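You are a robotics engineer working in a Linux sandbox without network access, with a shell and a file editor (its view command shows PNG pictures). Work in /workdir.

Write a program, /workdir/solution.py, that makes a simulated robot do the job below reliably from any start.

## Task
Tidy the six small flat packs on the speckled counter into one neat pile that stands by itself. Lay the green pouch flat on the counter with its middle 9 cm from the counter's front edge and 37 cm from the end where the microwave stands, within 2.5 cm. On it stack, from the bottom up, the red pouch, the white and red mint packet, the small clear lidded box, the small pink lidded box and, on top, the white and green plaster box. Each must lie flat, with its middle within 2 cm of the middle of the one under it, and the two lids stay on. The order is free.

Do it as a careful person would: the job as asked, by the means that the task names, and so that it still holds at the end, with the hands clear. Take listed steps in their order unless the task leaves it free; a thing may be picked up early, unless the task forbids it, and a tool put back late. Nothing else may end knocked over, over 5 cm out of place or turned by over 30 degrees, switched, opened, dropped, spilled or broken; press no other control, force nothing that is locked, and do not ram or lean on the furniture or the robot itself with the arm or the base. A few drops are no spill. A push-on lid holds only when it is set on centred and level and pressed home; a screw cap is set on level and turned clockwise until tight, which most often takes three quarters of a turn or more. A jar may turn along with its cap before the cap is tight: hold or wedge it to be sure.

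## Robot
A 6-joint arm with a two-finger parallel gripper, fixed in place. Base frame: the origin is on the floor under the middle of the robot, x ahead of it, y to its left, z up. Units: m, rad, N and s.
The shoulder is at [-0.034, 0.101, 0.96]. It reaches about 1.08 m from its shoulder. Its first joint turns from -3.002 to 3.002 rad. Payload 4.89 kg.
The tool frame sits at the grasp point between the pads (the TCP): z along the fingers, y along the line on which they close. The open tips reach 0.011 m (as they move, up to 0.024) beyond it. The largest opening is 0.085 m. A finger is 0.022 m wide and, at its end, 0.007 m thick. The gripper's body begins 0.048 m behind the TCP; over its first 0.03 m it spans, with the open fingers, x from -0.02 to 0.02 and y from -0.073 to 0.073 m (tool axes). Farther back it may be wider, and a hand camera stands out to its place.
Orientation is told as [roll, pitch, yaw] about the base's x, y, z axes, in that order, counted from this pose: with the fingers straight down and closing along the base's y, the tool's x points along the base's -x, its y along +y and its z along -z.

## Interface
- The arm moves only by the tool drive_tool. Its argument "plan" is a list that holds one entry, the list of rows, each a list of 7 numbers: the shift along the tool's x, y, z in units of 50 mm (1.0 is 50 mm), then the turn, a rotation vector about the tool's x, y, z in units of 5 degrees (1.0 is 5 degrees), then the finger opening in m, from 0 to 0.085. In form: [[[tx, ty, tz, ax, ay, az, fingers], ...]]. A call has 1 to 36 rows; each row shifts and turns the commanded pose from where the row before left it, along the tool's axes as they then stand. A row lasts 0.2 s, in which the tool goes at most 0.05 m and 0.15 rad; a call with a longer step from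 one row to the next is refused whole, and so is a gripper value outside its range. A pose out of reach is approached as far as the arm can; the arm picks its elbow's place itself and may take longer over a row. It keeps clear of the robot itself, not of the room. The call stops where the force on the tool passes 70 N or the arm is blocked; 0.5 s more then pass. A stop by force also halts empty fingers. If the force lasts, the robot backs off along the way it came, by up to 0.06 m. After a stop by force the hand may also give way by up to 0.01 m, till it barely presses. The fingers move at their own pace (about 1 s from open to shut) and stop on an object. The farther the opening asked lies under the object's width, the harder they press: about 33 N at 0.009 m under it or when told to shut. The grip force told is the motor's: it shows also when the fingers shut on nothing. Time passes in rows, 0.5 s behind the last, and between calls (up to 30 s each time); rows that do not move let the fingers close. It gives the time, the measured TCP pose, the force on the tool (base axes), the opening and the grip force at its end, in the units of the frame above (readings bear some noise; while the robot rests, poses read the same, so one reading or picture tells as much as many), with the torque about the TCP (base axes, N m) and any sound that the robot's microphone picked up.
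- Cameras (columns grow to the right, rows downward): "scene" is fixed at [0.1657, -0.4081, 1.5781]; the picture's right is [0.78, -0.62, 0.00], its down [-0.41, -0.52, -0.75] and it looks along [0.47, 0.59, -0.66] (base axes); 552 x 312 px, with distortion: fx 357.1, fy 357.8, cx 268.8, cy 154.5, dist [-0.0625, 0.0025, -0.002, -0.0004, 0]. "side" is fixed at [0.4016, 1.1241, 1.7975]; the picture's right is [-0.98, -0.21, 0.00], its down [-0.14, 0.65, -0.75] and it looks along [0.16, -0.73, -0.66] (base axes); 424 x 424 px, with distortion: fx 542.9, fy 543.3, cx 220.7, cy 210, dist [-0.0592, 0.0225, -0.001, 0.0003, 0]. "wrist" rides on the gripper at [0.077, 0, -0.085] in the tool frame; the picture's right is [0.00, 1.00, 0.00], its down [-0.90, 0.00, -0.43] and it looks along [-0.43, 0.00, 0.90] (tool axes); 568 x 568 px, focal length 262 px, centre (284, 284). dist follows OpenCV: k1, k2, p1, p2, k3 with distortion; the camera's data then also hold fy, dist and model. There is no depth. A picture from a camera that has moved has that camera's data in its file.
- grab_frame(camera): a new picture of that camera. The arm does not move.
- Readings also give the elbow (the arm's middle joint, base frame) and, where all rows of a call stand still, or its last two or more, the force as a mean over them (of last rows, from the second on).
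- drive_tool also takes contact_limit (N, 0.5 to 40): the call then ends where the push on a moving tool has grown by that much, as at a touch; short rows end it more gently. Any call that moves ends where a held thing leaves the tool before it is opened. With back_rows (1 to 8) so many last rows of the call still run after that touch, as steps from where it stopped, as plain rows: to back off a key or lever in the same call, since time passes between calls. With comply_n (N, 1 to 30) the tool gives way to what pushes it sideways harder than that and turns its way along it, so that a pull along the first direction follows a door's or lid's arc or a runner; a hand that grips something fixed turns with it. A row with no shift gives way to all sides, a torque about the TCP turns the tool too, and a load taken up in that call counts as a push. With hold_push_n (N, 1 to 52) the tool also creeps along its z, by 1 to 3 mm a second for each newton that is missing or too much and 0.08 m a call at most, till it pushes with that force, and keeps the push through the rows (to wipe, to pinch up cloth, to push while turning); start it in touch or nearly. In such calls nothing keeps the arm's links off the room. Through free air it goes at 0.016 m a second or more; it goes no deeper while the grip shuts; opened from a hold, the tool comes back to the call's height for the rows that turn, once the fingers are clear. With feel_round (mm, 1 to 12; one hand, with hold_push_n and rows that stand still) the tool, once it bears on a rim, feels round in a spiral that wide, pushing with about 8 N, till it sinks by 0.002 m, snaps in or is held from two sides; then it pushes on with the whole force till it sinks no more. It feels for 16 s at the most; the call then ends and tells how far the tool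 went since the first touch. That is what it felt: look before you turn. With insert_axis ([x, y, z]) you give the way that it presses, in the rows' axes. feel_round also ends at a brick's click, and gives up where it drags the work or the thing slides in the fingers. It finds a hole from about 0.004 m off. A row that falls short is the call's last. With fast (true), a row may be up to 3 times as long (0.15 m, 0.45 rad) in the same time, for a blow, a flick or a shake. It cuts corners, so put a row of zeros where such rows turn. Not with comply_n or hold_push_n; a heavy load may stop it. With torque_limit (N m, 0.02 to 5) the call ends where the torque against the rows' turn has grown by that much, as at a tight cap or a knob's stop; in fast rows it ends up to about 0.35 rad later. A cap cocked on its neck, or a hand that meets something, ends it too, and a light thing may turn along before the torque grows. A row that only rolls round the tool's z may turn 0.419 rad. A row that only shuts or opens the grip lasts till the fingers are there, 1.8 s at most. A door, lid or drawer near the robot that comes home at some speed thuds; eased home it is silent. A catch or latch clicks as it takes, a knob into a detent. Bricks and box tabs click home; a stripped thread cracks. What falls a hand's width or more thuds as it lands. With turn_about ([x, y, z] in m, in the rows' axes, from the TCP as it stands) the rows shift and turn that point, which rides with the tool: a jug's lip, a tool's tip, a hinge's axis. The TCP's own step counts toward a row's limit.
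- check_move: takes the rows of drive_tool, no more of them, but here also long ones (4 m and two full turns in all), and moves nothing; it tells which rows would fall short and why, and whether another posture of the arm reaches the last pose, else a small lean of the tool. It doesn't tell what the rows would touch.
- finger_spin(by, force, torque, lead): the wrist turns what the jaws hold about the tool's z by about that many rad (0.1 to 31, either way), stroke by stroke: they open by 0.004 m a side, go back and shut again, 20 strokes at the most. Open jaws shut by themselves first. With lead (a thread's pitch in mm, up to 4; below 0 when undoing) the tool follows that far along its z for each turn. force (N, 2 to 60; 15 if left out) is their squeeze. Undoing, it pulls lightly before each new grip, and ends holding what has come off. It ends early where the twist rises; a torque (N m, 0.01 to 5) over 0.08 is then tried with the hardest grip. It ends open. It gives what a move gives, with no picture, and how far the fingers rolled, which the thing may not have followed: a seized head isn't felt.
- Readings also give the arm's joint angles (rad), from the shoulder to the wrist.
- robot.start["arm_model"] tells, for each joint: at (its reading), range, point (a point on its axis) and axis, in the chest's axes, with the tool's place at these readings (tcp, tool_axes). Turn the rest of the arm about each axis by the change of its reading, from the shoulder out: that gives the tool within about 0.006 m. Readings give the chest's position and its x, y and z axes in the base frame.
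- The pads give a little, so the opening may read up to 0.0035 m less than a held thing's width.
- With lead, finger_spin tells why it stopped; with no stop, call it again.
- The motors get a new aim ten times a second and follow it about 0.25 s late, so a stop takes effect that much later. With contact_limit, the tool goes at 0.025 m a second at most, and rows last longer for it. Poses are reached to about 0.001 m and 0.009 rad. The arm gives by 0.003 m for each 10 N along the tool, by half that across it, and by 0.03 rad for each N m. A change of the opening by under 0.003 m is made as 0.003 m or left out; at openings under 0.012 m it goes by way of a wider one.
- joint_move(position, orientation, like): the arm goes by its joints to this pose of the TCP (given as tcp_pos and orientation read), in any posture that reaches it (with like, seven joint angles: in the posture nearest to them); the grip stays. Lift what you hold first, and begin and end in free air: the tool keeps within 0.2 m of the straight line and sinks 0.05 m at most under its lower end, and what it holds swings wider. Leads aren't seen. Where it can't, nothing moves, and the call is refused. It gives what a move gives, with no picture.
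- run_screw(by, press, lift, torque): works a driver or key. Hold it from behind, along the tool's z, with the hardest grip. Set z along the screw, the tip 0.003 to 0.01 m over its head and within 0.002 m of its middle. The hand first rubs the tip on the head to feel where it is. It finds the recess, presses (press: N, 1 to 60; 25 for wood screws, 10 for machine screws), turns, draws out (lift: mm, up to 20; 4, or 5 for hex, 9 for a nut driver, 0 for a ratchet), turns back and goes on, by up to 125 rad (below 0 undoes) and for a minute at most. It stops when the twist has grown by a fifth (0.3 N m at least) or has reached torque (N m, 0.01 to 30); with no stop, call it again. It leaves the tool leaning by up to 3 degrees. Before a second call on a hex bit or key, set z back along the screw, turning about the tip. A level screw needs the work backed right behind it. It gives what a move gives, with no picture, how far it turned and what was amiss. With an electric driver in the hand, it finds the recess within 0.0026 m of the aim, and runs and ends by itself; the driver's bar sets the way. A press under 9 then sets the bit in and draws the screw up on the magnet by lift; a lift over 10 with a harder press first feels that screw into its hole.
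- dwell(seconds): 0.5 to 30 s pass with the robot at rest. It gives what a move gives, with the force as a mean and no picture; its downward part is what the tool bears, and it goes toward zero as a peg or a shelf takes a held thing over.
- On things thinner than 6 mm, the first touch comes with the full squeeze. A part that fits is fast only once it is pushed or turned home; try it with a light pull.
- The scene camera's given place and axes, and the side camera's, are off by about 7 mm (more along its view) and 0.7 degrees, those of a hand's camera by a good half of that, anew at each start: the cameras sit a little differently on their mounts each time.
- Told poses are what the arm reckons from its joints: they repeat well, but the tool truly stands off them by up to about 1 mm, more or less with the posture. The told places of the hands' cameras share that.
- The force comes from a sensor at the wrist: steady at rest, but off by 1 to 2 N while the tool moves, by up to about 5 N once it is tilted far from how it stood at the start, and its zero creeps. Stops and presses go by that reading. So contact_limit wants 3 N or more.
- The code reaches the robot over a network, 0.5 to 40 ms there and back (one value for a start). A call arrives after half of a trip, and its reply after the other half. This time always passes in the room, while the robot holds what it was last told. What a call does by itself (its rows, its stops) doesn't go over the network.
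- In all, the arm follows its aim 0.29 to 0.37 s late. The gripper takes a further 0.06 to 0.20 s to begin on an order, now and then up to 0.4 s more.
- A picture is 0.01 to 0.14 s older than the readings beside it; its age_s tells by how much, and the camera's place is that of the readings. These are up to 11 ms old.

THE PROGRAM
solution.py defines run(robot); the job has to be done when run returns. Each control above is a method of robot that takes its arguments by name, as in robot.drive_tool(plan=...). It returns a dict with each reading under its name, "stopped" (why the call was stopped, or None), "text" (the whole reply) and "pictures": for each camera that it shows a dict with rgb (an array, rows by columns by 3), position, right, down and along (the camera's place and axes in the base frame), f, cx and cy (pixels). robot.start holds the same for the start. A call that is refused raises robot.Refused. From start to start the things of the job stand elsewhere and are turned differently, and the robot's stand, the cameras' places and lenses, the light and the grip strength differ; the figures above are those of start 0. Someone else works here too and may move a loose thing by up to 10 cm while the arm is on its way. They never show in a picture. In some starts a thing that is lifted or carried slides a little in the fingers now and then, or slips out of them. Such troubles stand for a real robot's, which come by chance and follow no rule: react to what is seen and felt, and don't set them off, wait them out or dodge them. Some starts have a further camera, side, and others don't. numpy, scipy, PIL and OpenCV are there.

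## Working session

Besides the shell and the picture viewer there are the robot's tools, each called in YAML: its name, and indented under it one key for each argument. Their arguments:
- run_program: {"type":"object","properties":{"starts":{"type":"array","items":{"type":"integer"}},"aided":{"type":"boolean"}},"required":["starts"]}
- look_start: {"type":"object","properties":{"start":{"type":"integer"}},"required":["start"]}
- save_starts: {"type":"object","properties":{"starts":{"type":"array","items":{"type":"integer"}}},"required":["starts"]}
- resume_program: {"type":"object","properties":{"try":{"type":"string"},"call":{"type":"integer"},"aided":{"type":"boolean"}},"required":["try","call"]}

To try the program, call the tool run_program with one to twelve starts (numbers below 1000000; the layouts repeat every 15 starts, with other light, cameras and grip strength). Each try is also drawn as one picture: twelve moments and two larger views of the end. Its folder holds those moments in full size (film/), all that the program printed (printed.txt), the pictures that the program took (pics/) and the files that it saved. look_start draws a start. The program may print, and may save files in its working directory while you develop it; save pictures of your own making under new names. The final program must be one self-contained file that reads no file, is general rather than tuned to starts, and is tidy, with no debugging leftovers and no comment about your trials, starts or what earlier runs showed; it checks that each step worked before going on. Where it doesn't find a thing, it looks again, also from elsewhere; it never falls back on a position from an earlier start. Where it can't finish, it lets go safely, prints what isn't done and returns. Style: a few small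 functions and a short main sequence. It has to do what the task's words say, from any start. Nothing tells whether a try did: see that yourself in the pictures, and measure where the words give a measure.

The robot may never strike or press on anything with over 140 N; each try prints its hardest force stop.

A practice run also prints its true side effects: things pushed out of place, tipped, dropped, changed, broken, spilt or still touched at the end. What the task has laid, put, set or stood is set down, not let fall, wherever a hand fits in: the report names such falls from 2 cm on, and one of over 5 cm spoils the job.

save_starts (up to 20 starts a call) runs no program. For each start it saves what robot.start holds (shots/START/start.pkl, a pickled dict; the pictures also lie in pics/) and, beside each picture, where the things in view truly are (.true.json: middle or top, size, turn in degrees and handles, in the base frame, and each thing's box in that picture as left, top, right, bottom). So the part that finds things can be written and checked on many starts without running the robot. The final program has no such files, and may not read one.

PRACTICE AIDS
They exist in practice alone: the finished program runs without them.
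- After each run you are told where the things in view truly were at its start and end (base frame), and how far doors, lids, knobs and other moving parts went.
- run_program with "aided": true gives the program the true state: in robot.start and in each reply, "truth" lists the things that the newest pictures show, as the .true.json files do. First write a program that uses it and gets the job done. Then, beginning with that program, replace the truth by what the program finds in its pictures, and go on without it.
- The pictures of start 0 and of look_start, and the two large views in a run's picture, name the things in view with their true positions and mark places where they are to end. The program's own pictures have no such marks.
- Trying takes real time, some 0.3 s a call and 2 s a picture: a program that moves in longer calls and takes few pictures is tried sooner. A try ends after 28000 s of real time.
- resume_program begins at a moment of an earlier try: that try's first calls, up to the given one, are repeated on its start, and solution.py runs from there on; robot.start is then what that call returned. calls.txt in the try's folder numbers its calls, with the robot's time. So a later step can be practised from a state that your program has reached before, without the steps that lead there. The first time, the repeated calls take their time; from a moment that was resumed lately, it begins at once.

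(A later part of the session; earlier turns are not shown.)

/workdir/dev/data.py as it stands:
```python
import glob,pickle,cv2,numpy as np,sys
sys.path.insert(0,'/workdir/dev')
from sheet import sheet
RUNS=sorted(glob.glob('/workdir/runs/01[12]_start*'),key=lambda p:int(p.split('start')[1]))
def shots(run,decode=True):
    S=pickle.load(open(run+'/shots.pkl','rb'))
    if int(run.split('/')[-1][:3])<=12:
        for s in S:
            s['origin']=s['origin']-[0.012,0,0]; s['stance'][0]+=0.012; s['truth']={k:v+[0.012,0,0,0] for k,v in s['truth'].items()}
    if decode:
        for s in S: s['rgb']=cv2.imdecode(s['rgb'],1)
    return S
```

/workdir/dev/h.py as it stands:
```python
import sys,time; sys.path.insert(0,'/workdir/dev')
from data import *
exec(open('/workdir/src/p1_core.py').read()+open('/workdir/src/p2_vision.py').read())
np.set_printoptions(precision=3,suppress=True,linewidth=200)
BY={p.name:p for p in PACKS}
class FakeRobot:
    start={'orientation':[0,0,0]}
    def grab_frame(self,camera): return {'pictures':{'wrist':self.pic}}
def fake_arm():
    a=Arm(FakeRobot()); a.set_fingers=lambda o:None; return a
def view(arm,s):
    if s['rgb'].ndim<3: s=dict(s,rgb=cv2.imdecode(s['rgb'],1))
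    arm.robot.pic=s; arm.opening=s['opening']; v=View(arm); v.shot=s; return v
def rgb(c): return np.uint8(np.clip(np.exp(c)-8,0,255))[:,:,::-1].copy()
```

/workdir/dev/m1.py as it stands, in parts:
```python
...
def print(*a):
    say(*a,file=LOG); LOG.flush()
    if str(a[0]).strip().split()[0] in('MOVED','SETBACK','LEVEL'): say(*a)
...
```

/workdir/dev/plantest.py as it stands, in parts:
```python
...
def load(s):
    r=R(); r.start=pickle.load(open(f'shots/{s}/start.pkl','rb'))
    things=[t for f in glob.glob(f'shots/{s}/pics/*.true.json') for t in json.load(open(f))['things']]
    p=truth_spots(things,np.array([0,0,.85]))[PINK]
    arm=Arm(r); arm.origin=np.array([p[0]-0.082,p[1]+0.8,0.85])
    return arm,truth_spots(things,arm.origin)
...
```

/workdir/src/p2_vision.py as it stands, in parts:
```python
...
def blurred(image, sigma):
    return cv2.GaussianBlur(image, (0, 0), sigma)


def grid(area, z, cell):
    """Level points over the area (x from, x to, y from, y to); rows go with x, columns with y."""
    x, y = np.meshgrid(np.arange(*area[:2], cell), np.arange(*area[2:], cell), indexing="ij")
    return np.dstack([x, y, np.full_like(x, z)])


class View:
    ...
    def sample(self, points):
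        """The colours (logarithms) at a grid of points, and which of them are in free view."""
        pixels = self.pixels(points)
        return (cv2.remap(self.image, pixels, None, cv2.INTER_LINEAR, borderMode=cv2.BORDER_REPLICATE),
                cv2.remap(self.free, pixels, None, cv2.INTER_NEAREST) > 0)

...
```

View /workdir/v/a.png

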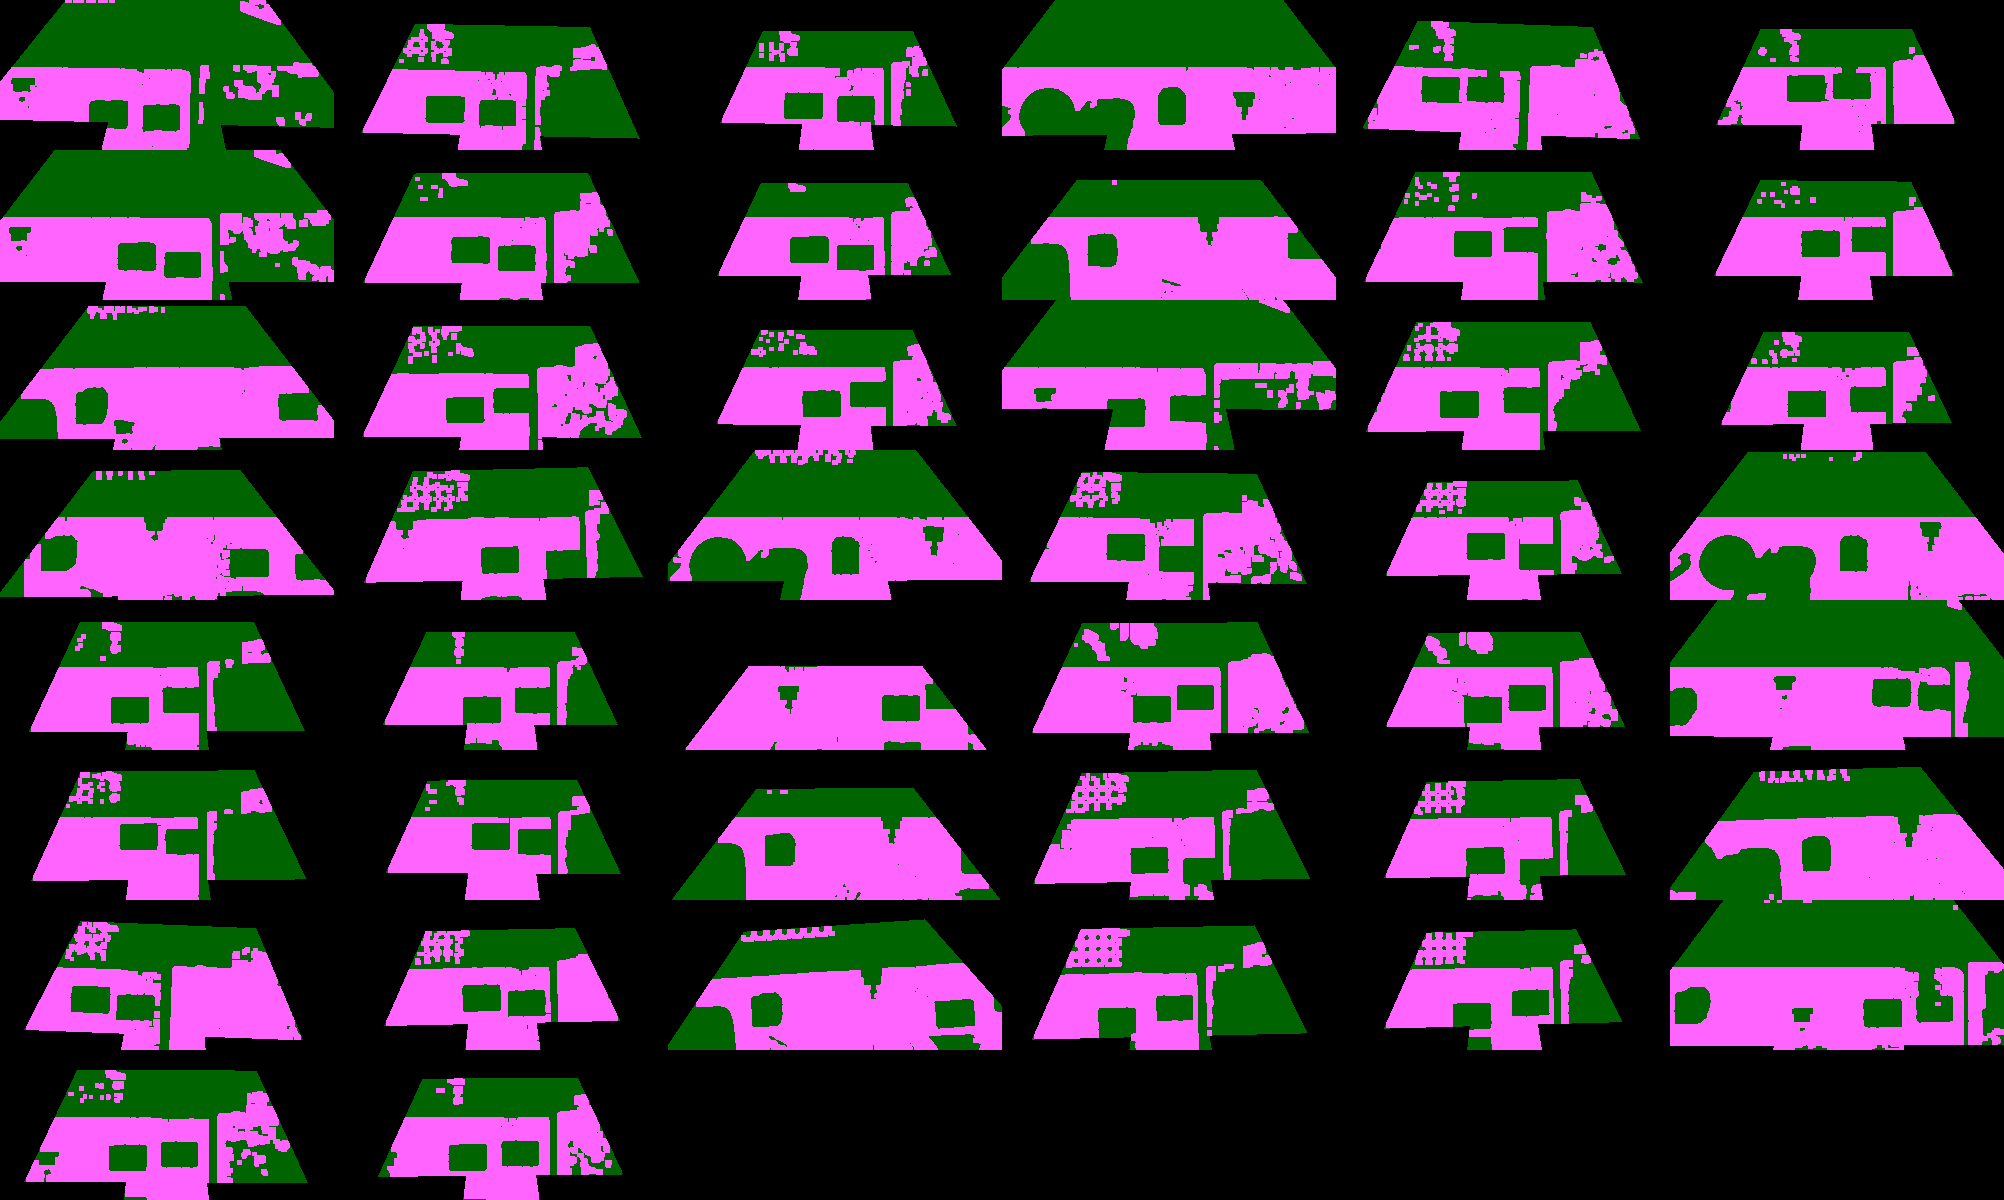

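```bash
cd /workdir/dev && cat > t13.py <<'E'
from h import *
M=pickle.load(open('mounts.pkl','rb')); ims=[]
for r in RUNS:
    S=shots(r,False); arm=fake_arm(); o=S[0]['origin']; arm.origin=o.copy(); line=r[-7:]
    for s in [S[1]]+[s for s in S[:12] if s['tag'][0]=='walk'][-1:]+[s for s in S[:12] if s['tag'][0]=='corner']:
        v=view(arm,s); P=grid((-0.2,0.2,-0.9,0.3),0,0.001); c,ok=v.sample(P); e=np.sqrt(cv2.cornerMinEigenVal(blurred(c.mean(2),1),21).clip(0))*1000
        ok=cv2.erode(np.uint8(ok),np.ones((21,21)))>0; x,y=P[...,0],P[...,1]
        a=e[ok&(x>0.005)&(x<0.02)&(y<-0.01)]; b=e[ok&(x>0)&(x<0.17)&(y>0.04)]
        line+=f" | {np.percentile(a,[2,10,50]).round(1) if len(a) else ''} {np.percentile(b,[50,98]).round(1) if len(b) else ''}"
    print(line)
E
python t13.py
```

```text
_start0 | [38.8 46.7 72.3] [3.7 5.6] | [49.9 58.6 91. ] [2.7 4.4] | [53.3 62.2 94.8] [3.  5.1]
_start2 | [52.9 59.7 84.1]  | [53.8 61.3 93.2] [4.9 8. ] | [58.6 66.  94.2] [5.8 8.9]
_start3 | [28.1 35.2 53.6] [4.3 6.7] | [48.3 56.6 81.5] [3.8 8.1] | [51.  60.  88.1] [4.2 9.9]
_start4 | [54.8 64.7 92.9]  | [52.6 59.8 89.4] [4.5 7.2] | [57.  63.6 94.7] [4.8 8.8]
_start5 | [43.9 52.4 73.5]  | [41.7 48.1 76.2] [4.2 6.7] | [45.7 53.3 81.6] [4.2 6.5]
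_start6 | [22.9 28.6 44.8] [4.1 8.1] | [45.1 50.9 78.5] [3.2 6.1] | [48.6 56.2 85.8] [3.7 8.6]
_start7 | [51.3 61.2 84.4]  | [46.  57.1 82.3] [2.9 5.1]
_start8 | [ 47.6  74.6 111.5]  | [ 61.8  70.8 109. ] [4.3 7.3] | [ 61.1  70.4 103.7] [3.8 7.7]
_start9 | [42.  62.  85.3]  | [54.9 62.9 90.9] [2.6 5.5] | [58.6 66.2 95.1] [2.7 7.1]
start10 | [62.5 70.3 95.3]  | [60.5 68.8 92.7] [4.5 5.6] | [62.7 70.4 95. ] [4.2 5.3]
start11 | [24.2 30.7 43.2] [2.4 6.6] | [40.9 47.  69.6] [2.5 4.7] | [46.  52.4 76.5] [2.4 5.6]
start12 | [ 67.   80.7 110.7]  | [ 58.7  67.6 101.1] [1.5 3.5] | [ 58.2  66.8 100.3] [1.4 4.3]
start13 | [56.1 70.8 96.5]  | [46.2 54.3 80.8] [5.2 8.7] | [51.3 59.7 91.4] [5.9 8.7]
start14 | [52.7 61.  86.1]  | [48.7 57.4 89.3] [1.9 5.6] | [52.8 60.8 91. ] [2.2 7. ]
start16 | [36.9 43.9 60.2] [3.5 7.7] | [45.5 54.1 78.3] [3.8 5.3] | [47.2 54.8 81. ] [4.  5.6]
```

```bash
cd /workdir && ls -la . src dev && cat src/p1_core.py
```

```text
.:
total 64
drwxr-xr-x  9 agent agent  4096 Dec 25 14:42 .
drwxr-xr-x 22 root  root   4096 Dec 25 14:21 ..
drwxr-xr-x  2 agent agent  4096 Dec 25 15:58 dev
-rw-r--r--  1 agent agent   661 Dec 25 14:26 dump.py
drwxr-xr-x  2 agent agent  4096 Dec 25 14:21 pics
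drwxr-xr-x 26 agent agent  4096 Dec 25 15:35 runs
drwxr-xr-x 17 agent agent  4096 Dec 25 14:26 shots
-rw-r--r--  1 agent agent 22431 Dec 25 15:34 solution.py
drwxr-xr-x  2 agent agent  4096 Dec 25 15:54 src
drwxr-xr-x  3 agent agent  4096 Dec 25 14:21 start0
drwxr-xr-x  2 agent agent  4096 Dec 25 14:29 v

dev:
total 132
drwxr-xr-x 2 agent agent 4096 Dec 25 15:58 .
drwxr-xr-x 9 agent agent 4096 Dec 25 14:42 ..
-rw-r--r-- 1 agent agent  184 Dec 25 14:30 c0.npy
-rw-r--r-- 1 agent agent 3083 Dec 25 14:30 cal0.py
-rw-r--r-- 1 agent agent  539 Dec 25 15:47 data.py
-rw-r--r-- 1 agent agent  754 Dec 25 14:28 e1.py
-rw-r--r-- 1 agent agent 1432 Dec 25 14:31 e2.py
-rw-r--r-- 1 agent agent 1026 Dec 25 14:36 e3.py
-rw-r--r-- 1 agent agent  679 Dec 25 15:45 h.py
-rw-r--r-- 1 agent agent 1197 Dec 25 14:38 hand.py
-rw-r--r-- 1 agent agent 2529 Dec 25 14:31 lib0.py
-rw-r--r-- 1 agent agent 6655 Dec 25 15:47 m1.py
-rw-r--r-- 1 agent agent 5027 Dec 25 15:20 m2.py
-rw-r--r-- 1 agent agent 1903 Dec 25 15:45 mounts.pkl
-rw-r--r-- 1 agent agent 1131 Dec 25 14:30 ov.py
-rw-r--r-- 1 agent agent 1006 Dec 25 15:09 ov2.py
-rw-r--r-- 1 agent agent 1597 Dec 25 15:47 plantest.py
-rw-r--r-- 1 agent agent  486 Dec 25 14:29 sheet.py
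-rw-r--r-- 1 agent agent  787 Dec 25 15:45 t1.py
-rw-r--r-- 1 agent agent  612 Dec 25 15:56 t10.py
-rw-r--r-- 1 agent agent  777 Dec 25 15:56 t11.py
-rw-r--r-- 1 agent agent 1211 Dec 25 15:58 t12.py
-rw-r--r-- 1 agent agent  731 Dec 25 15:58 t13.py
-rw-r--r-- 1 agent agent  495 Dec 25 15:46 t2.py
-rw-r--r-- 1 agent agent  592 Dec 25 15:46 t3.py
-rw-r--r-- 1 agent agent 1274 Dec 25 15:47 t4.py
-rw-r--r-- 1 agent agent  761 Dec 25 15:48 t5.py
-rw-r--r-- 1 agent agent 1101 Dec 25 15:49 t6.py
-rw-r--r-- 1 agent agent  959 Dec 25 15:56 t7.py
-rw-r--r-- 1 agent agent  476 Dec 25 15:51 t8.py
-rw-r--r-- 1 agent agent  812 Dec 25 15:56 t9.py

src:
total 40
drwxr-xr-x 2 agent agent  4096 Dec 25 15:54 .
drwxr-xr-x 9 agent agent  4096 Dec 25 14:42 ..
-rw-r--r-- 1 agent agent 10871 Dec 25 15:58 p1_core.py
-rw-r--r-- 1 agent agent 11174 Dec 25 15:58 p2_vision.py
-rw-r--r-- 1 agent agent  5466 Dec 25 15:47 p3_plan.py
"""Stack the six flat packs on the counter.

Lengths are in metres and angles in degrees. Once the counter is found, all places are in its
frame: the origin is the top's front corner at the microwave end, x runs into the counter, y along
it towards that end, z up.

A spot is where a pack lies: [x, y, z of its underside, direction of its long side].
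A stance is a pose of the hand: [x, y, z of the TCP, heading, lean]. The fingers lean from the
vertical towards the heading, and the line on which they close is always level.
"""
from collections import namedtuple
from itertools import combinations, product

import cv2
import numpy as np
from scipy.optimize import least_squares
from scipy.spatial.transform import Rotation
from scipy.stats import siegelslopes


class Pack(namedtuple("Pack", "name length width height squeeze colour marks", defaults=(None, None))):
    """A pack's outer size, how far under its width the fingers close, and what it looks like.

    The colour is the chroma by which it differs from the counter. A white pack bears it only in
    its printed marks: (from and to along its length, width, strength).
    """

    @property
    def half(self):
        return np.array([self.length, self.width, self.height]) / 2


GREEN = Pack("green pouch", 0.110, 0.075, 0.007, 0.009, (-0.18, -0.28))
RED = Pack("red pouch", 0.110, 0.075, 0.007, 0.009, (0.74, -0.35))
MINT = Pack("mint packet", 0.100, 0.060, 0.008, 0.005, (0.7, -0.2),
            ((0.034, 0.05, 0.06, 1), (0.009, 0.028, 0.05, 0.8), (-0.02, -0.002, 0.022, 0.7)))
CLEAR = Pack("clear box", 0.093, 0.078, 0.036, 0.005)
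PINK = Pack("pink box", 0.083, 0.073, 0.030, 0.005, (0.42, 0.4))
PLASTER = Pack("plaster box", 0.075, 0.060, 0.018, 0.005, (-0.15, -0.01),
               ((-0.0375, -0.03, 0.06, 1), (0.007, 0.02, 0.05, 0.8)))
PACKS = (GREEN, RED, MINT, CLEAR, PINK, PLASTER)

PILE = np.array([0.09, -0.37])
OPEN = 0.085
MARGIN = 0.005

# What is built in around the work place, as x, y and z ranges in the counter's frame.
KITCHEN = np.array([
    [0.194, 0.532, -0.517, -0.025, 0.012, 0.290],  # microwave
    [0.149, 0.194, -0.382, -0.366, 0.060, 0.245],  # its handle
    [0.164, 0.194, -0.484, -0.434, 0.132, 0.182],  # its dial
    [0.188, 0.194, -0.500, -0.418, 0.038, 0.060],  # its buttons
    [0.280, 0.562, -0.870, -0.610, 0.012, 0.320],  # air fryer
    [0.212, 0.282, -0.760, -0.720, 0.058, 0.148],  # its handle
    [0.262, 0.282, -0.805, -0.675, 0.210, 0.250],  # its dials
    [0.060, 0.337, -1.070, -0.900, 0.000, 0.190],  # toaster
    [0.037, 0.072, -1.040, -0.945, 0.020, 0.180],  # its controls
    [-0.02, 0.612, 0.0300, 0.6000, -0.85, 0.025],  # chest fridge
    [0.292, 0.612, -1.500, 0.0000, 0.550, 1.200],  # wall cupboards
])
FIXTURES = np.c_[(KITCHEN[:, ::2] + KITCHEN[:, 1::2]) / 2, np.diff(KITCHEN)[:, ::2] / 2,
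                 np.zeros(len(KITCHEN))]
COUNTER = np.array([0.3, -1.0, -0.405, 0.3, 1.0, 0.4, 0.0])


class Setback(Exception):
    """A step did not work; the job goes on from a new look."""


# ---------------------------------------------------------------- geometry

def wrap(angle):
    """The same axis direction, between -90 and 90."""
    return (angle + 90) % 180 - 90


def turned(angle):
    """The matrix (or matrices) of a turn about the vertical."""
    return Rotation.from_rotvec(np.multiply.outer(angle, [0.0, 0.0, 1.0]), degrees=True).as_matrix()


def tool_axes(stance):
    angles = np.stack([-stance[..., 4], stance[..., 3]], -1)
    return Rotation.from_euler("yz", angles, degrees=True).as_matrix() * [-1, 1, -1]


def finger_reach(opening):
    return np.interp(opening, [0, 0.04, 0.06, 0.075, OPEN], [0.0238, 0.0224, 0.0187, 0.0144, 0.011])


def tips_at(point, heading, lean, opening):
    """The stance with the fingertips over the point and their lowest edge at its height."""
    reach, tilt = finger_reach(opening), np.radians(lean)
    offset = [-(reach - 0.005) * np.sin(tilt), 0, reach * np.cos(tilt) + 0.011 * np.sin(tilt)]
    return np.r_[point + turned(heading) @ offset, heading, lean]


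def backed_off(stance, rise):
    """The stance drawn back along the fingers until it is higher by rise."""
    along = tool_axes(stance)[:, 2]
    return stance + np.r_[along * rise / along[2], 0, 0]


def shifted(place, x=0.0, y=0.0, z=0.0):
    return place + np.r_[x, y, z, np.zeros(len(place) - 3)]


def between(stops, step=0.01, turn=5.0):
    """Stances or spots in small steps along the straight legs that join the stops."""
    steps = [stops[0]]
    for a, b in zip(stops, stops[1:]):
        count = max(np.linalg.norm((b - a)[:3]) / step, np.linalg.norm((b - a)[3:]) / turn, 1)
        steps += list(np.linspace(a, b, int(np.ceil(count)) + 1)[1:])
    return np.array(steps)


def hand_balls(stances, opening):
    """Balls [x, y, z, radius] that cover the fingers, the gripper's body and its camera."""
    reach, half = finger_reach(opening), opening / 2
    balls = [(0, 0, -back, 0.054) for back in (0.125, 0.15, 0.175, 0.2)]
    balls += [(0.04 * np.cos(a), 0.04 * np.sin(a), -0.085, 0.015) for a in np.radians(range(0, 360, 20))]
    for side in (-1, 1):
        for x in (-1, 1):
            balls += [(0.007 * x, side * (half + 0.0035), reach - back, 0.004) for back in (0.004, 0.011)]
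            balls += [(0.005 * x, side * (half + 0.007), reach - back, 0.008) for back in (0.02, 0.03)]
        balls += [(0, side * (0.8 * half + 0.011), reach - 0.048, 0.017),
                  (0, side * (0.7 * half + 0.026), -0.05, 0.019),
                  (0, side * (0.3 * half + 0.042), -0.072, 0.019),
                  (0.078, side * 0.008, -0.1, 0.019)]
    balls = np.array(balls)
    centres = stances[:, None, :3] + balls[:, :3] @ tool_axes(stances).transpose(0, 2, 1)
    return np.dstack([centres, np.tile(balls[:, 3], (len(stances), 1))])


def wrist_balls(stances, shoulder):
    """Balls that cover the three wrist joints, or None if the arm cannot take a stance well."""
    along = tool_axes(stances)[:, :, 2]
    third = stances[:, :3] - 0.242 * along
    out = third - shoulder
    swing = np.arctan2(out[:, 1], out[:, 0]) - np.arcsin(0.134 / np.hypot(out[:, 0], out[:, 1]))
    across = np.stack([-np.sin(swing), np.cos(swing), 0 * swing], -1)
    link = np.cross(along, across)
    link /= np.linalg.norm(link, axis=1, keepdims=True)
    second = third - 0.1 * link
    first = second - 0.127 * across
    if np.linalg.norm(first - shoulder, axis=1).max() > 0.805 or abs((along * across).sum(1)).max() > 0.6:
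        return None
    centres = np.stack([third, third - 0.02 * along, (second + third) / 2, second - 0.02 * link,
                        (first + second) / 2, first - 0.025 * across], 1)
    return np.dstack([centres, np.full(centres.shape[:2], 0.05)])


def pack_balls(pack, spots):
    """Points (balls without a radius) along the upper and lower rim of a pack."""
    rim = [p for t in np.linspace(-1, 1, 9) for p in ((t, -1), (t, 1), (-1, t), (1, t))]
    points = np.array([(u, v, w) for u, v in rim for w in (0.4, 2)]) * pack.half
    points = spots[:, None, :3] + points @ turned(spots[:, 3]).transpose(0, 2, 1)
    return np.dstack([points, np.zeros(points.shape[:2])])


def obstacles(spots, but=None):
    """Boxes [middle, half size, direction]. What may be set down on is lowered by the margin."""
    packs = [np.r_[shifted(s, z=p.height / 2 - MARGIN)[:3], p.half + [0.003, 0.003, 0], s[3]]
             for p, s in spots.items() if p != but]
    return np.vstack([FIXTURES, COUNTER, *packs])


def gap(balls, boxes):
    """The least distance between any of the balls and any of the boxes."""
    balls = balls.reshape(-1, 4)
    local = (balls[:, :3] - boxes[:, None, :3]) @ turned(boxes[:, 6])
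    outside = np.maximum(abs(local) - boxes[:, None, 3:6], 0)
    return (np.linalg.norm(outside, axis=-1) - balls[:, 3]).min()


# ---------------------------------------------------------------- the arm

class Arm:
    """Moves the hand from stance to stance in the counter's frame."""

    def __init__(self, robot):
        self.robot = robot
        self.origin, self.bearing = np.zeros(3), 0.0
        self.mount = np.zeros(6)  # the wrist camera's shift and turn from its told place
        self.tint = np.zeros(2)  # the counter's chroma in that camera
        self.opening = OPEN
        self.reading = robot.start
        self.aim = self.measured_axes()

    def local(self, point):
        return (np.asarray(point) - self.origin) @ turned(self.bearing)

    def measured_axes(self):
        return Rotation.from_euler("xyz", self.reading["orientation"]).as_matrix() * [-1, 1, -1]

    @property
    def stance(self):
        axes = turned(-self.bearing) @ self.aim
        heading = np.arctan2(-axes[0, 1], axes[1, 1])
        lean = np.arctan2(-axes[2, 0], -axes[2, 2])
        return np.r_[self.local(self.reading["tcp_pos"]), np.degrees([heading, lean])]

    @property
    def shoulder(self):
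        start = self.robot.start
        return self.local(np.add(start["chest position"], start["arm_model"]["point"][0]))

    def clearance(self, stops, opening, boxes):
        stances = between(stops)
        wrist = wrist_balls(stances, self.shoulder)
        return -1 if wrist is None else gap(np.hstack([hand_balls(stances, opening), wrist]), boxes)

    def drive(self, rows, **options):
        for first in range(0, len(rows), 36):
            self.reading = self.robot.drive_tool(plan=[rows[first:first + 36]], **options)
            if self.reading["stopped"]:
                break

    def move(self, target, step=0.03, touch=None):
        """Go straight to the stance. With touch (N), stop at a contact; tells whether it arrived."""
        stances = between([self.stance, target], step, 6.0)
        axes = [turned(-self.bearing) @ self.aim, *tool_axes(stances[1:])]
        rows = [np.r_[(q - p)[:3] @ a / 0.05, Rotation.from_matrix(a.T @ b).as_rotvec(degrees=True) / 5,
                      self.opening].tolist()
                for p, q, a, b in zip(stances, stances[1:], axes, axes[1:])]
        self.drive(rows, **({"contact_limit": touch} if touch else {}))
        self.aim = turned(self.bearing) @ axes[-1]
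        askew = Rotation.from_matrix(self.aim.T @ self.measured_axes()).magnitude() > 0.025
        if askew:
            self.aim = self.measured_axes()
        return not (self.reading["stopped"] or askew or np.linalg.norm((self.stance - target)[:3]) > 0.01)

    def go(self, *stops, **options):
        for stop in stops:
            if not self.move(stop, **options):
                raise Setback(f"a move ended early ({self.reading['stopped'] or 'out of reach'})")

    def set_fingers(self, opening):
        self.opening = float(opening)
        self.drive([[0.0] * 6 + [self.opening]])

    def holds(self, span):
        return self.reading["grip_width"] < span + 0.003 and self.reading["grip_force"] > 1.5
```

```bash
cd /workdir && cat src/p2_vision.py
```

```text
# ---------------------------------------------------------------- pictures

def blurred(image, sigma):
    return cv2.GaussianBlur(image, (0, 0), sigma)


def grid(area, z, cell):
    """Level points over the area (x from, x to, y from, y to); rows go with x, columns with y."""
    x, y = np.meshgrid(np.arange(*area[:2], cell), np.arange(*area[2:], cell), indexing="ij")
    return np.dstack([x, y, np.full_like(x, z)])


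class View:
    """A picture of the wrist camera, and how its pixels relate to the counter's frame."""

    def __init__(self, arm):
        arm.set_fingers(arm.opening)
        self.arm, self.picture = arm, arm.robot.grab_frame(camera="wrist")["pictures"]["wrist"]
        self.image = np.log(blurred(np.float32(self.picture["rgb"]), 0.6) + 8)
        self.centre = np.array([self.picture["cx"], self.picture["cy"]]) - 0.5
        right, down = (np.indices(self.image.shape[1::-1]).T - self.centre).T / self.picture["f"]
        between_fingers = (abs(right) < 4 * arm.opening - 0.03) & (down < 0.68)
        self.free = np.uint8((down < 0.09) | between_fingers).T.copy()

    def pose(self):
        """The camera's place and its axes (as columns), corrected for how it sits on its mount."""
        told = Rotation.from_matrix(np.transpose([self.picture[k] for k in ("right", "down", "along")]))
        axes = (told * Rotation.from_rotvec(self.arm.mount[3:])).as_matrix()
        place = self.picture["position"] + told.apply(self.arm.mount[:3])
        return self.arm.local(place), turned(-self.arm.bearing) @ axes

    def pixels(self, points):
        place, axes = self.pose()
        seen = (points - place) @ axes
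        return np.float32(seen[..., :2] / np.maximum(seen[..., 2:], 0.005) * self.picture["f"] + self.centre)

    def rays(self, pixels):
        return np.insert((pixels - self.centre) / self.picture["f"], 2, 1, axis=-1) @ self.pose()[1].T

    def on_counter(self, pixels):
        place, rays = self.pose()[0], self.rays(pixels)
        return place - rays * place[2] / np.minimum(rays[..., 2:], -0.01)

    def sample(self, points):
        """The colours (logarithms) at a grid of points, and which of them are in free view."""
        pixels = self.pixels(points)
        return (cv2.remap(self.image, pixels, None, cv2.INTER_LINEAR, borderMode=cv2.BORDER_REPLICATE),
                cv2.remap(self.free, pixels, None, cv2.INTER_NEAREST) > 0)

    def unhindered(self, points, z):
        """Whether the sight lines through the points come down to level z over the counter."""
        place = self.pose()[0]
        lines = np.float32((points - place) * (z - place[2]) / (points[..., 2:] - place[2])).T + 1e-9
        free = (place[0] + lines[0] > 0.002) & (place[1] + lines[1] < -0.002)
        for box in KITCHEN:
            walls = np.float32(box.reshape(3, 2).T + [[-0.003], [0.003]] - place)[..., None, None] / lines
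            free &= np.maximum(walls.min(0).max(0), 0) > np.minimum(walls.max(0).min(0), 1)
        return free.T


def grain(colours, size):
    """The fine pattern of light and dark, without shadows."""
    grey = colours.mean(2)
    return grey - blurred(grey, size)


def chroma(colours):
    """Red against green and blue against green: what stays the same in light and shade."""
    return colours[..., ::2] - colours[..., 1:2]


# ---------------------------------------------------------------- finding the counter

def agreement(first, second, points):
    """Where two views show the same pattern at the points, as they do on a real surface."""
    (a, in_a), (b, in_b) = first.sample(points), second.sample(points)
    a, b = grain(a, 2), grain(b, 2)
    return in_a & in_b & (blurred(a * b, 3) > 0.4 * blurred(a * a + b * b, 3) + 0.0005)


def find_level(arm, first, second):
    """Put the origin on the largest patterned level surface ahead of the hand, and note its tint."""
    place = first.pose()[0]
    levels = [grid((0, 2 * drop, -drop, drop), -drop, drop / 100) + place for drop in np.arange(0.2, 0.6, 0.005)]
    points = max((points[agreement(first, second, points)] for points in levels), key=len)
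    if len(points) < 2000:
        raise Setback("the counter is not in view")
    arm.tint = np.median(chroma(first.sample(points[None])[0])[0], axis=0)
    arm.origin = arm.origin + turned(arm.bearing) @ [np.percentile(points[:, 0], 25), place[1], points[0, 2]]


def speckled(view, points):
    """Which points of a millimetre grid show the counter's stone, and which are in view."""
    colours, seen = view.sample(points)
    plain = np.linalg.norm(blurred(chroma(colours), 1) - view.arm.tint, axis=2) < 0.17
    mottled = cv2.cornerMinEigenVal(colours.mean(2), 21) > 3e-5
    return cv2.morphologyEx(np.uint8(seen & plain & mottled), cv2.MORPH_OPEN, np.ones((13, 13))) > 0, seen


def find_edges(arm, views):
    """Put the frame on the counter's front edge, and on its end if the first view shows that."""
    front, end = [], None
    for view in reversed(views):
        points = grid((-0.25, 0.25, -0.5, 0.5), 0, 0.001) + [0, view.pose()[0][1], 0]
        stone, seen = speckled(view, points)
        columns = np.flatnonzero(stone.sum(0) > 25)
        if len(columns) < 150:
            raise Setback("the counter is not in view")
        rows = stone.argmax(0)[columns]
        front += list(points[rows, columns][::5])
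        beyond = seen[int(np.median(rows)), columns[-1] + 30:].any()
        end = points[0, columns[-1], 1] + 0.003 if beyond else None  # the rounded rim hides the last bit
    slope, x = siegelslopes(*np.transpose(front)[:2])
    y = views[0].pose()[0][1] if end is None else end
    arm.origin = arm.origin + turned(arm.bearing) @ [x + slope * y, y, 0]
    arm.bearing -= np.degrees(np.arctan(slope))
    return end is not None


def shared_marks(first, second):
    """Pixel pairs at which two views show the same speckles of the counter."""
    points = grid((0.005, 0.18, -0.9, -0.005), 0, 0.001)
    (a, in_a), (b, in_b) = first.sample(points), second.sample(points)
    a, b = (np.uint8(np.clip(128 + 200 * grain(colours, 12), 0, 255)) for colours in (a, b))
    marks = cv2.goodFeaturesToTrack(a, 150, 0.05, 12, mask=cv2.erode(np.uint8(in_a & in_b), np.ones((25, 25))))
    if marks is None:
        return np.zeros((2, 0, 2))
    there = cv2.calcOpticalFlowPyrLK(a, b, marks, None, winSize=(25, 25), maxLevel=2)[0]
    back = cv2.calcOpticalFlowPyrLK(b, a, there, None, winSize=(25, 25), maxLevel=2)[0]
    sure = np.linalg.norm(back - marks, axis=2)[:, 0] < 0.3
    return [view.pixels(points[0, 0] + 0.001 * np.c_[found[sure, 0, ::-1], np.zeros(sure.sum())])
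            for view, found in ((first, marks), (second, there))]


def calibrate(arm, views):
    """Fit the camera's seat on its mount and the counter's height, so that all views agree."""
    def misfit(values):
        arm.mount, arm.origin[2] = values[:6], values[6]
        apart = [(a.on_counter(in_a) - b.on_counter(in_b))[:, :2].ravel() for a, b, in_a, in_b in pairs]
        return np.concatenate([*apart, arm.mount / 20]) * 1000

    for spread in (1.0, 0.3):
        pairs = [(a, b, *shared_marks(a, b)) for a, b in combinations(views, 2)]
        fit = least_squares(misfit, np.r_[arm.mount, arm.origin[2]], loss="cauchy", f_scale=spread, x_scale=0.001)
    return np.median(abs(misfit(fit.x))),len(fit.fun)


# ---------------------------------------------------------------- finding the packs

def local_mean(values, weights, sigma, doubt=1e-4):
    """The mean of the weighted values near each point; it tends to 0 where weights are under doubt."""
    if values.ndim == 3:
        return np.dstack([local_mean(layer, weights, sigma, doubt) for layer in cv2.split(values)])
    return blurred(values * weights, sigma) / (blurred(np.float32(weights), sigma) + doubt)


def likeness(pack, view, points, z, cell):
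    """How much each point of a grid looks like the pack, from 0 to 1, and which are in view."""
    colours, seen = view.sample(points)
    seen &= view.unhindered(points, z)
    hue = blurred(chroma(colours), 0.001 / cell) - view.arm.tint
    vivid = np.linalg.norm(hue, axis=2)
    plain = seen & (vivid < 0.15)
    hue -= local_mean(hue, plain, 0.015 / cell, doubt=0.2)
    if pack.colour:
        relative = (hue @ [1, 1j]) / complex(*pack.colour)
        match = 2 * (relative.real - 1.5 * abs(relative.imag)).clip(max=1) - 0.2
    else:
        rough = np.sqrt(local_mean(grain(colours, 0.004 / cell) ** 2, seen, 0.002 / cell))
        smooth = (2 - 2.5 * rough / (local_mean(rough, plain, 0.04 / cell) + 1e-4)).clip(0, 1)
        blue = hue[..., 1] - hue[..., 0]
        match = 0.2 + 0.6 * smooth + 12 * (blue - blurred(blue, 0.006 / cell)) - 10 * np.maximum(vivid - 0.2, 0)
    return np.clip(match, 0, 1), seen


def pattern(pack, direction, cell):
    """The likeness that the pack would show, and the area in which that is expected."""
    size = int(0.075 / cell)
    u, v = (np.indices((2 * size + 1,) * 2).T - size).dot(turned(direction)[:2, :2] * cell).T

    def patch(start, end, width):
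        inside = np.minimum(np.minimum(u - start, end - u), width / 2 - abs(v))
        return np.clip(0.5 + inside / (2 * cell), 0, 1)

    marks = pack.marks or [(-pack.length / 2, pack.length / 2, pack.width, 1)]
    length, width = 2 * pack.half[:2] + (0 if pack.marks else 0.012)
    return sum(mark[3] * patch(*mark[:3]) for mark in marks), patch(-length / 2, length / 2, width)


def best_match(pack, views, others, area, z, directions, cell):
    """The spot at height z in the area that fits the views best, and a score of up to 1."""
    reach = int(0.075 / cell) * cell
    points = grid(np.add(area, [-reach, reach + cell] * 2), z + pack.height * (1 if pack.marks else 0.9), cell)
    total, weight = 0, 1e-9
    for view in views:
        match, seen = likeness(pack, view, points, z, cell)
        nearness = seen / np.linalg.norm(points - view.pose()[0], axis=2) ** 6
        total, weight = total + match * nearness, weight + nearness
    match = total / weight
    for other, spot in others.items():
        if other != pack and spot[2] + other.height > z + 0.001:
            match[(abs((points - spot[:3]) @ turned(spot[3]))[..., :2] < other.half[:2] + 0.002).all(2)] = 0
    shown = np.float32(np.dstack([2 * match, -0.5 * (weight > 1), -0.5 * match ** 2]))
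    found = []
    for direction in directions:
        expected, within = pattern(pack, direction, cell)
        scores = cv2.matchTemplate(shown, np.float32(np.dstack([expected, expected ** 2, within])), cv2.TM_CCORR)
        _, score, _, (column, row) = cv2.minMaxLoc(scores / (expected ** 2).sum())
        found.append((score, area[0] + row * cell, area[2] + column * cell, z, direction))
    return np.array(max(found)[1:]), max(found)[0]


def locate(pack, views, others, z=0.0, area=(0, 0.33, -0.95, 0)):
    """Search the area coarsely, then finely round the best place: the spot and its score."""
    spot, _ = best_match(pack, views, others, area, z, range(0, 360 if pack.marks else 180, 6), 0.003)
    area = np.repeat(spot[:2], 2) + [-0.006, 0.006] * 2
    return best_match(pack, views, others, area, z, spot[3] + np.arange(-6, 7), 0.001)
```

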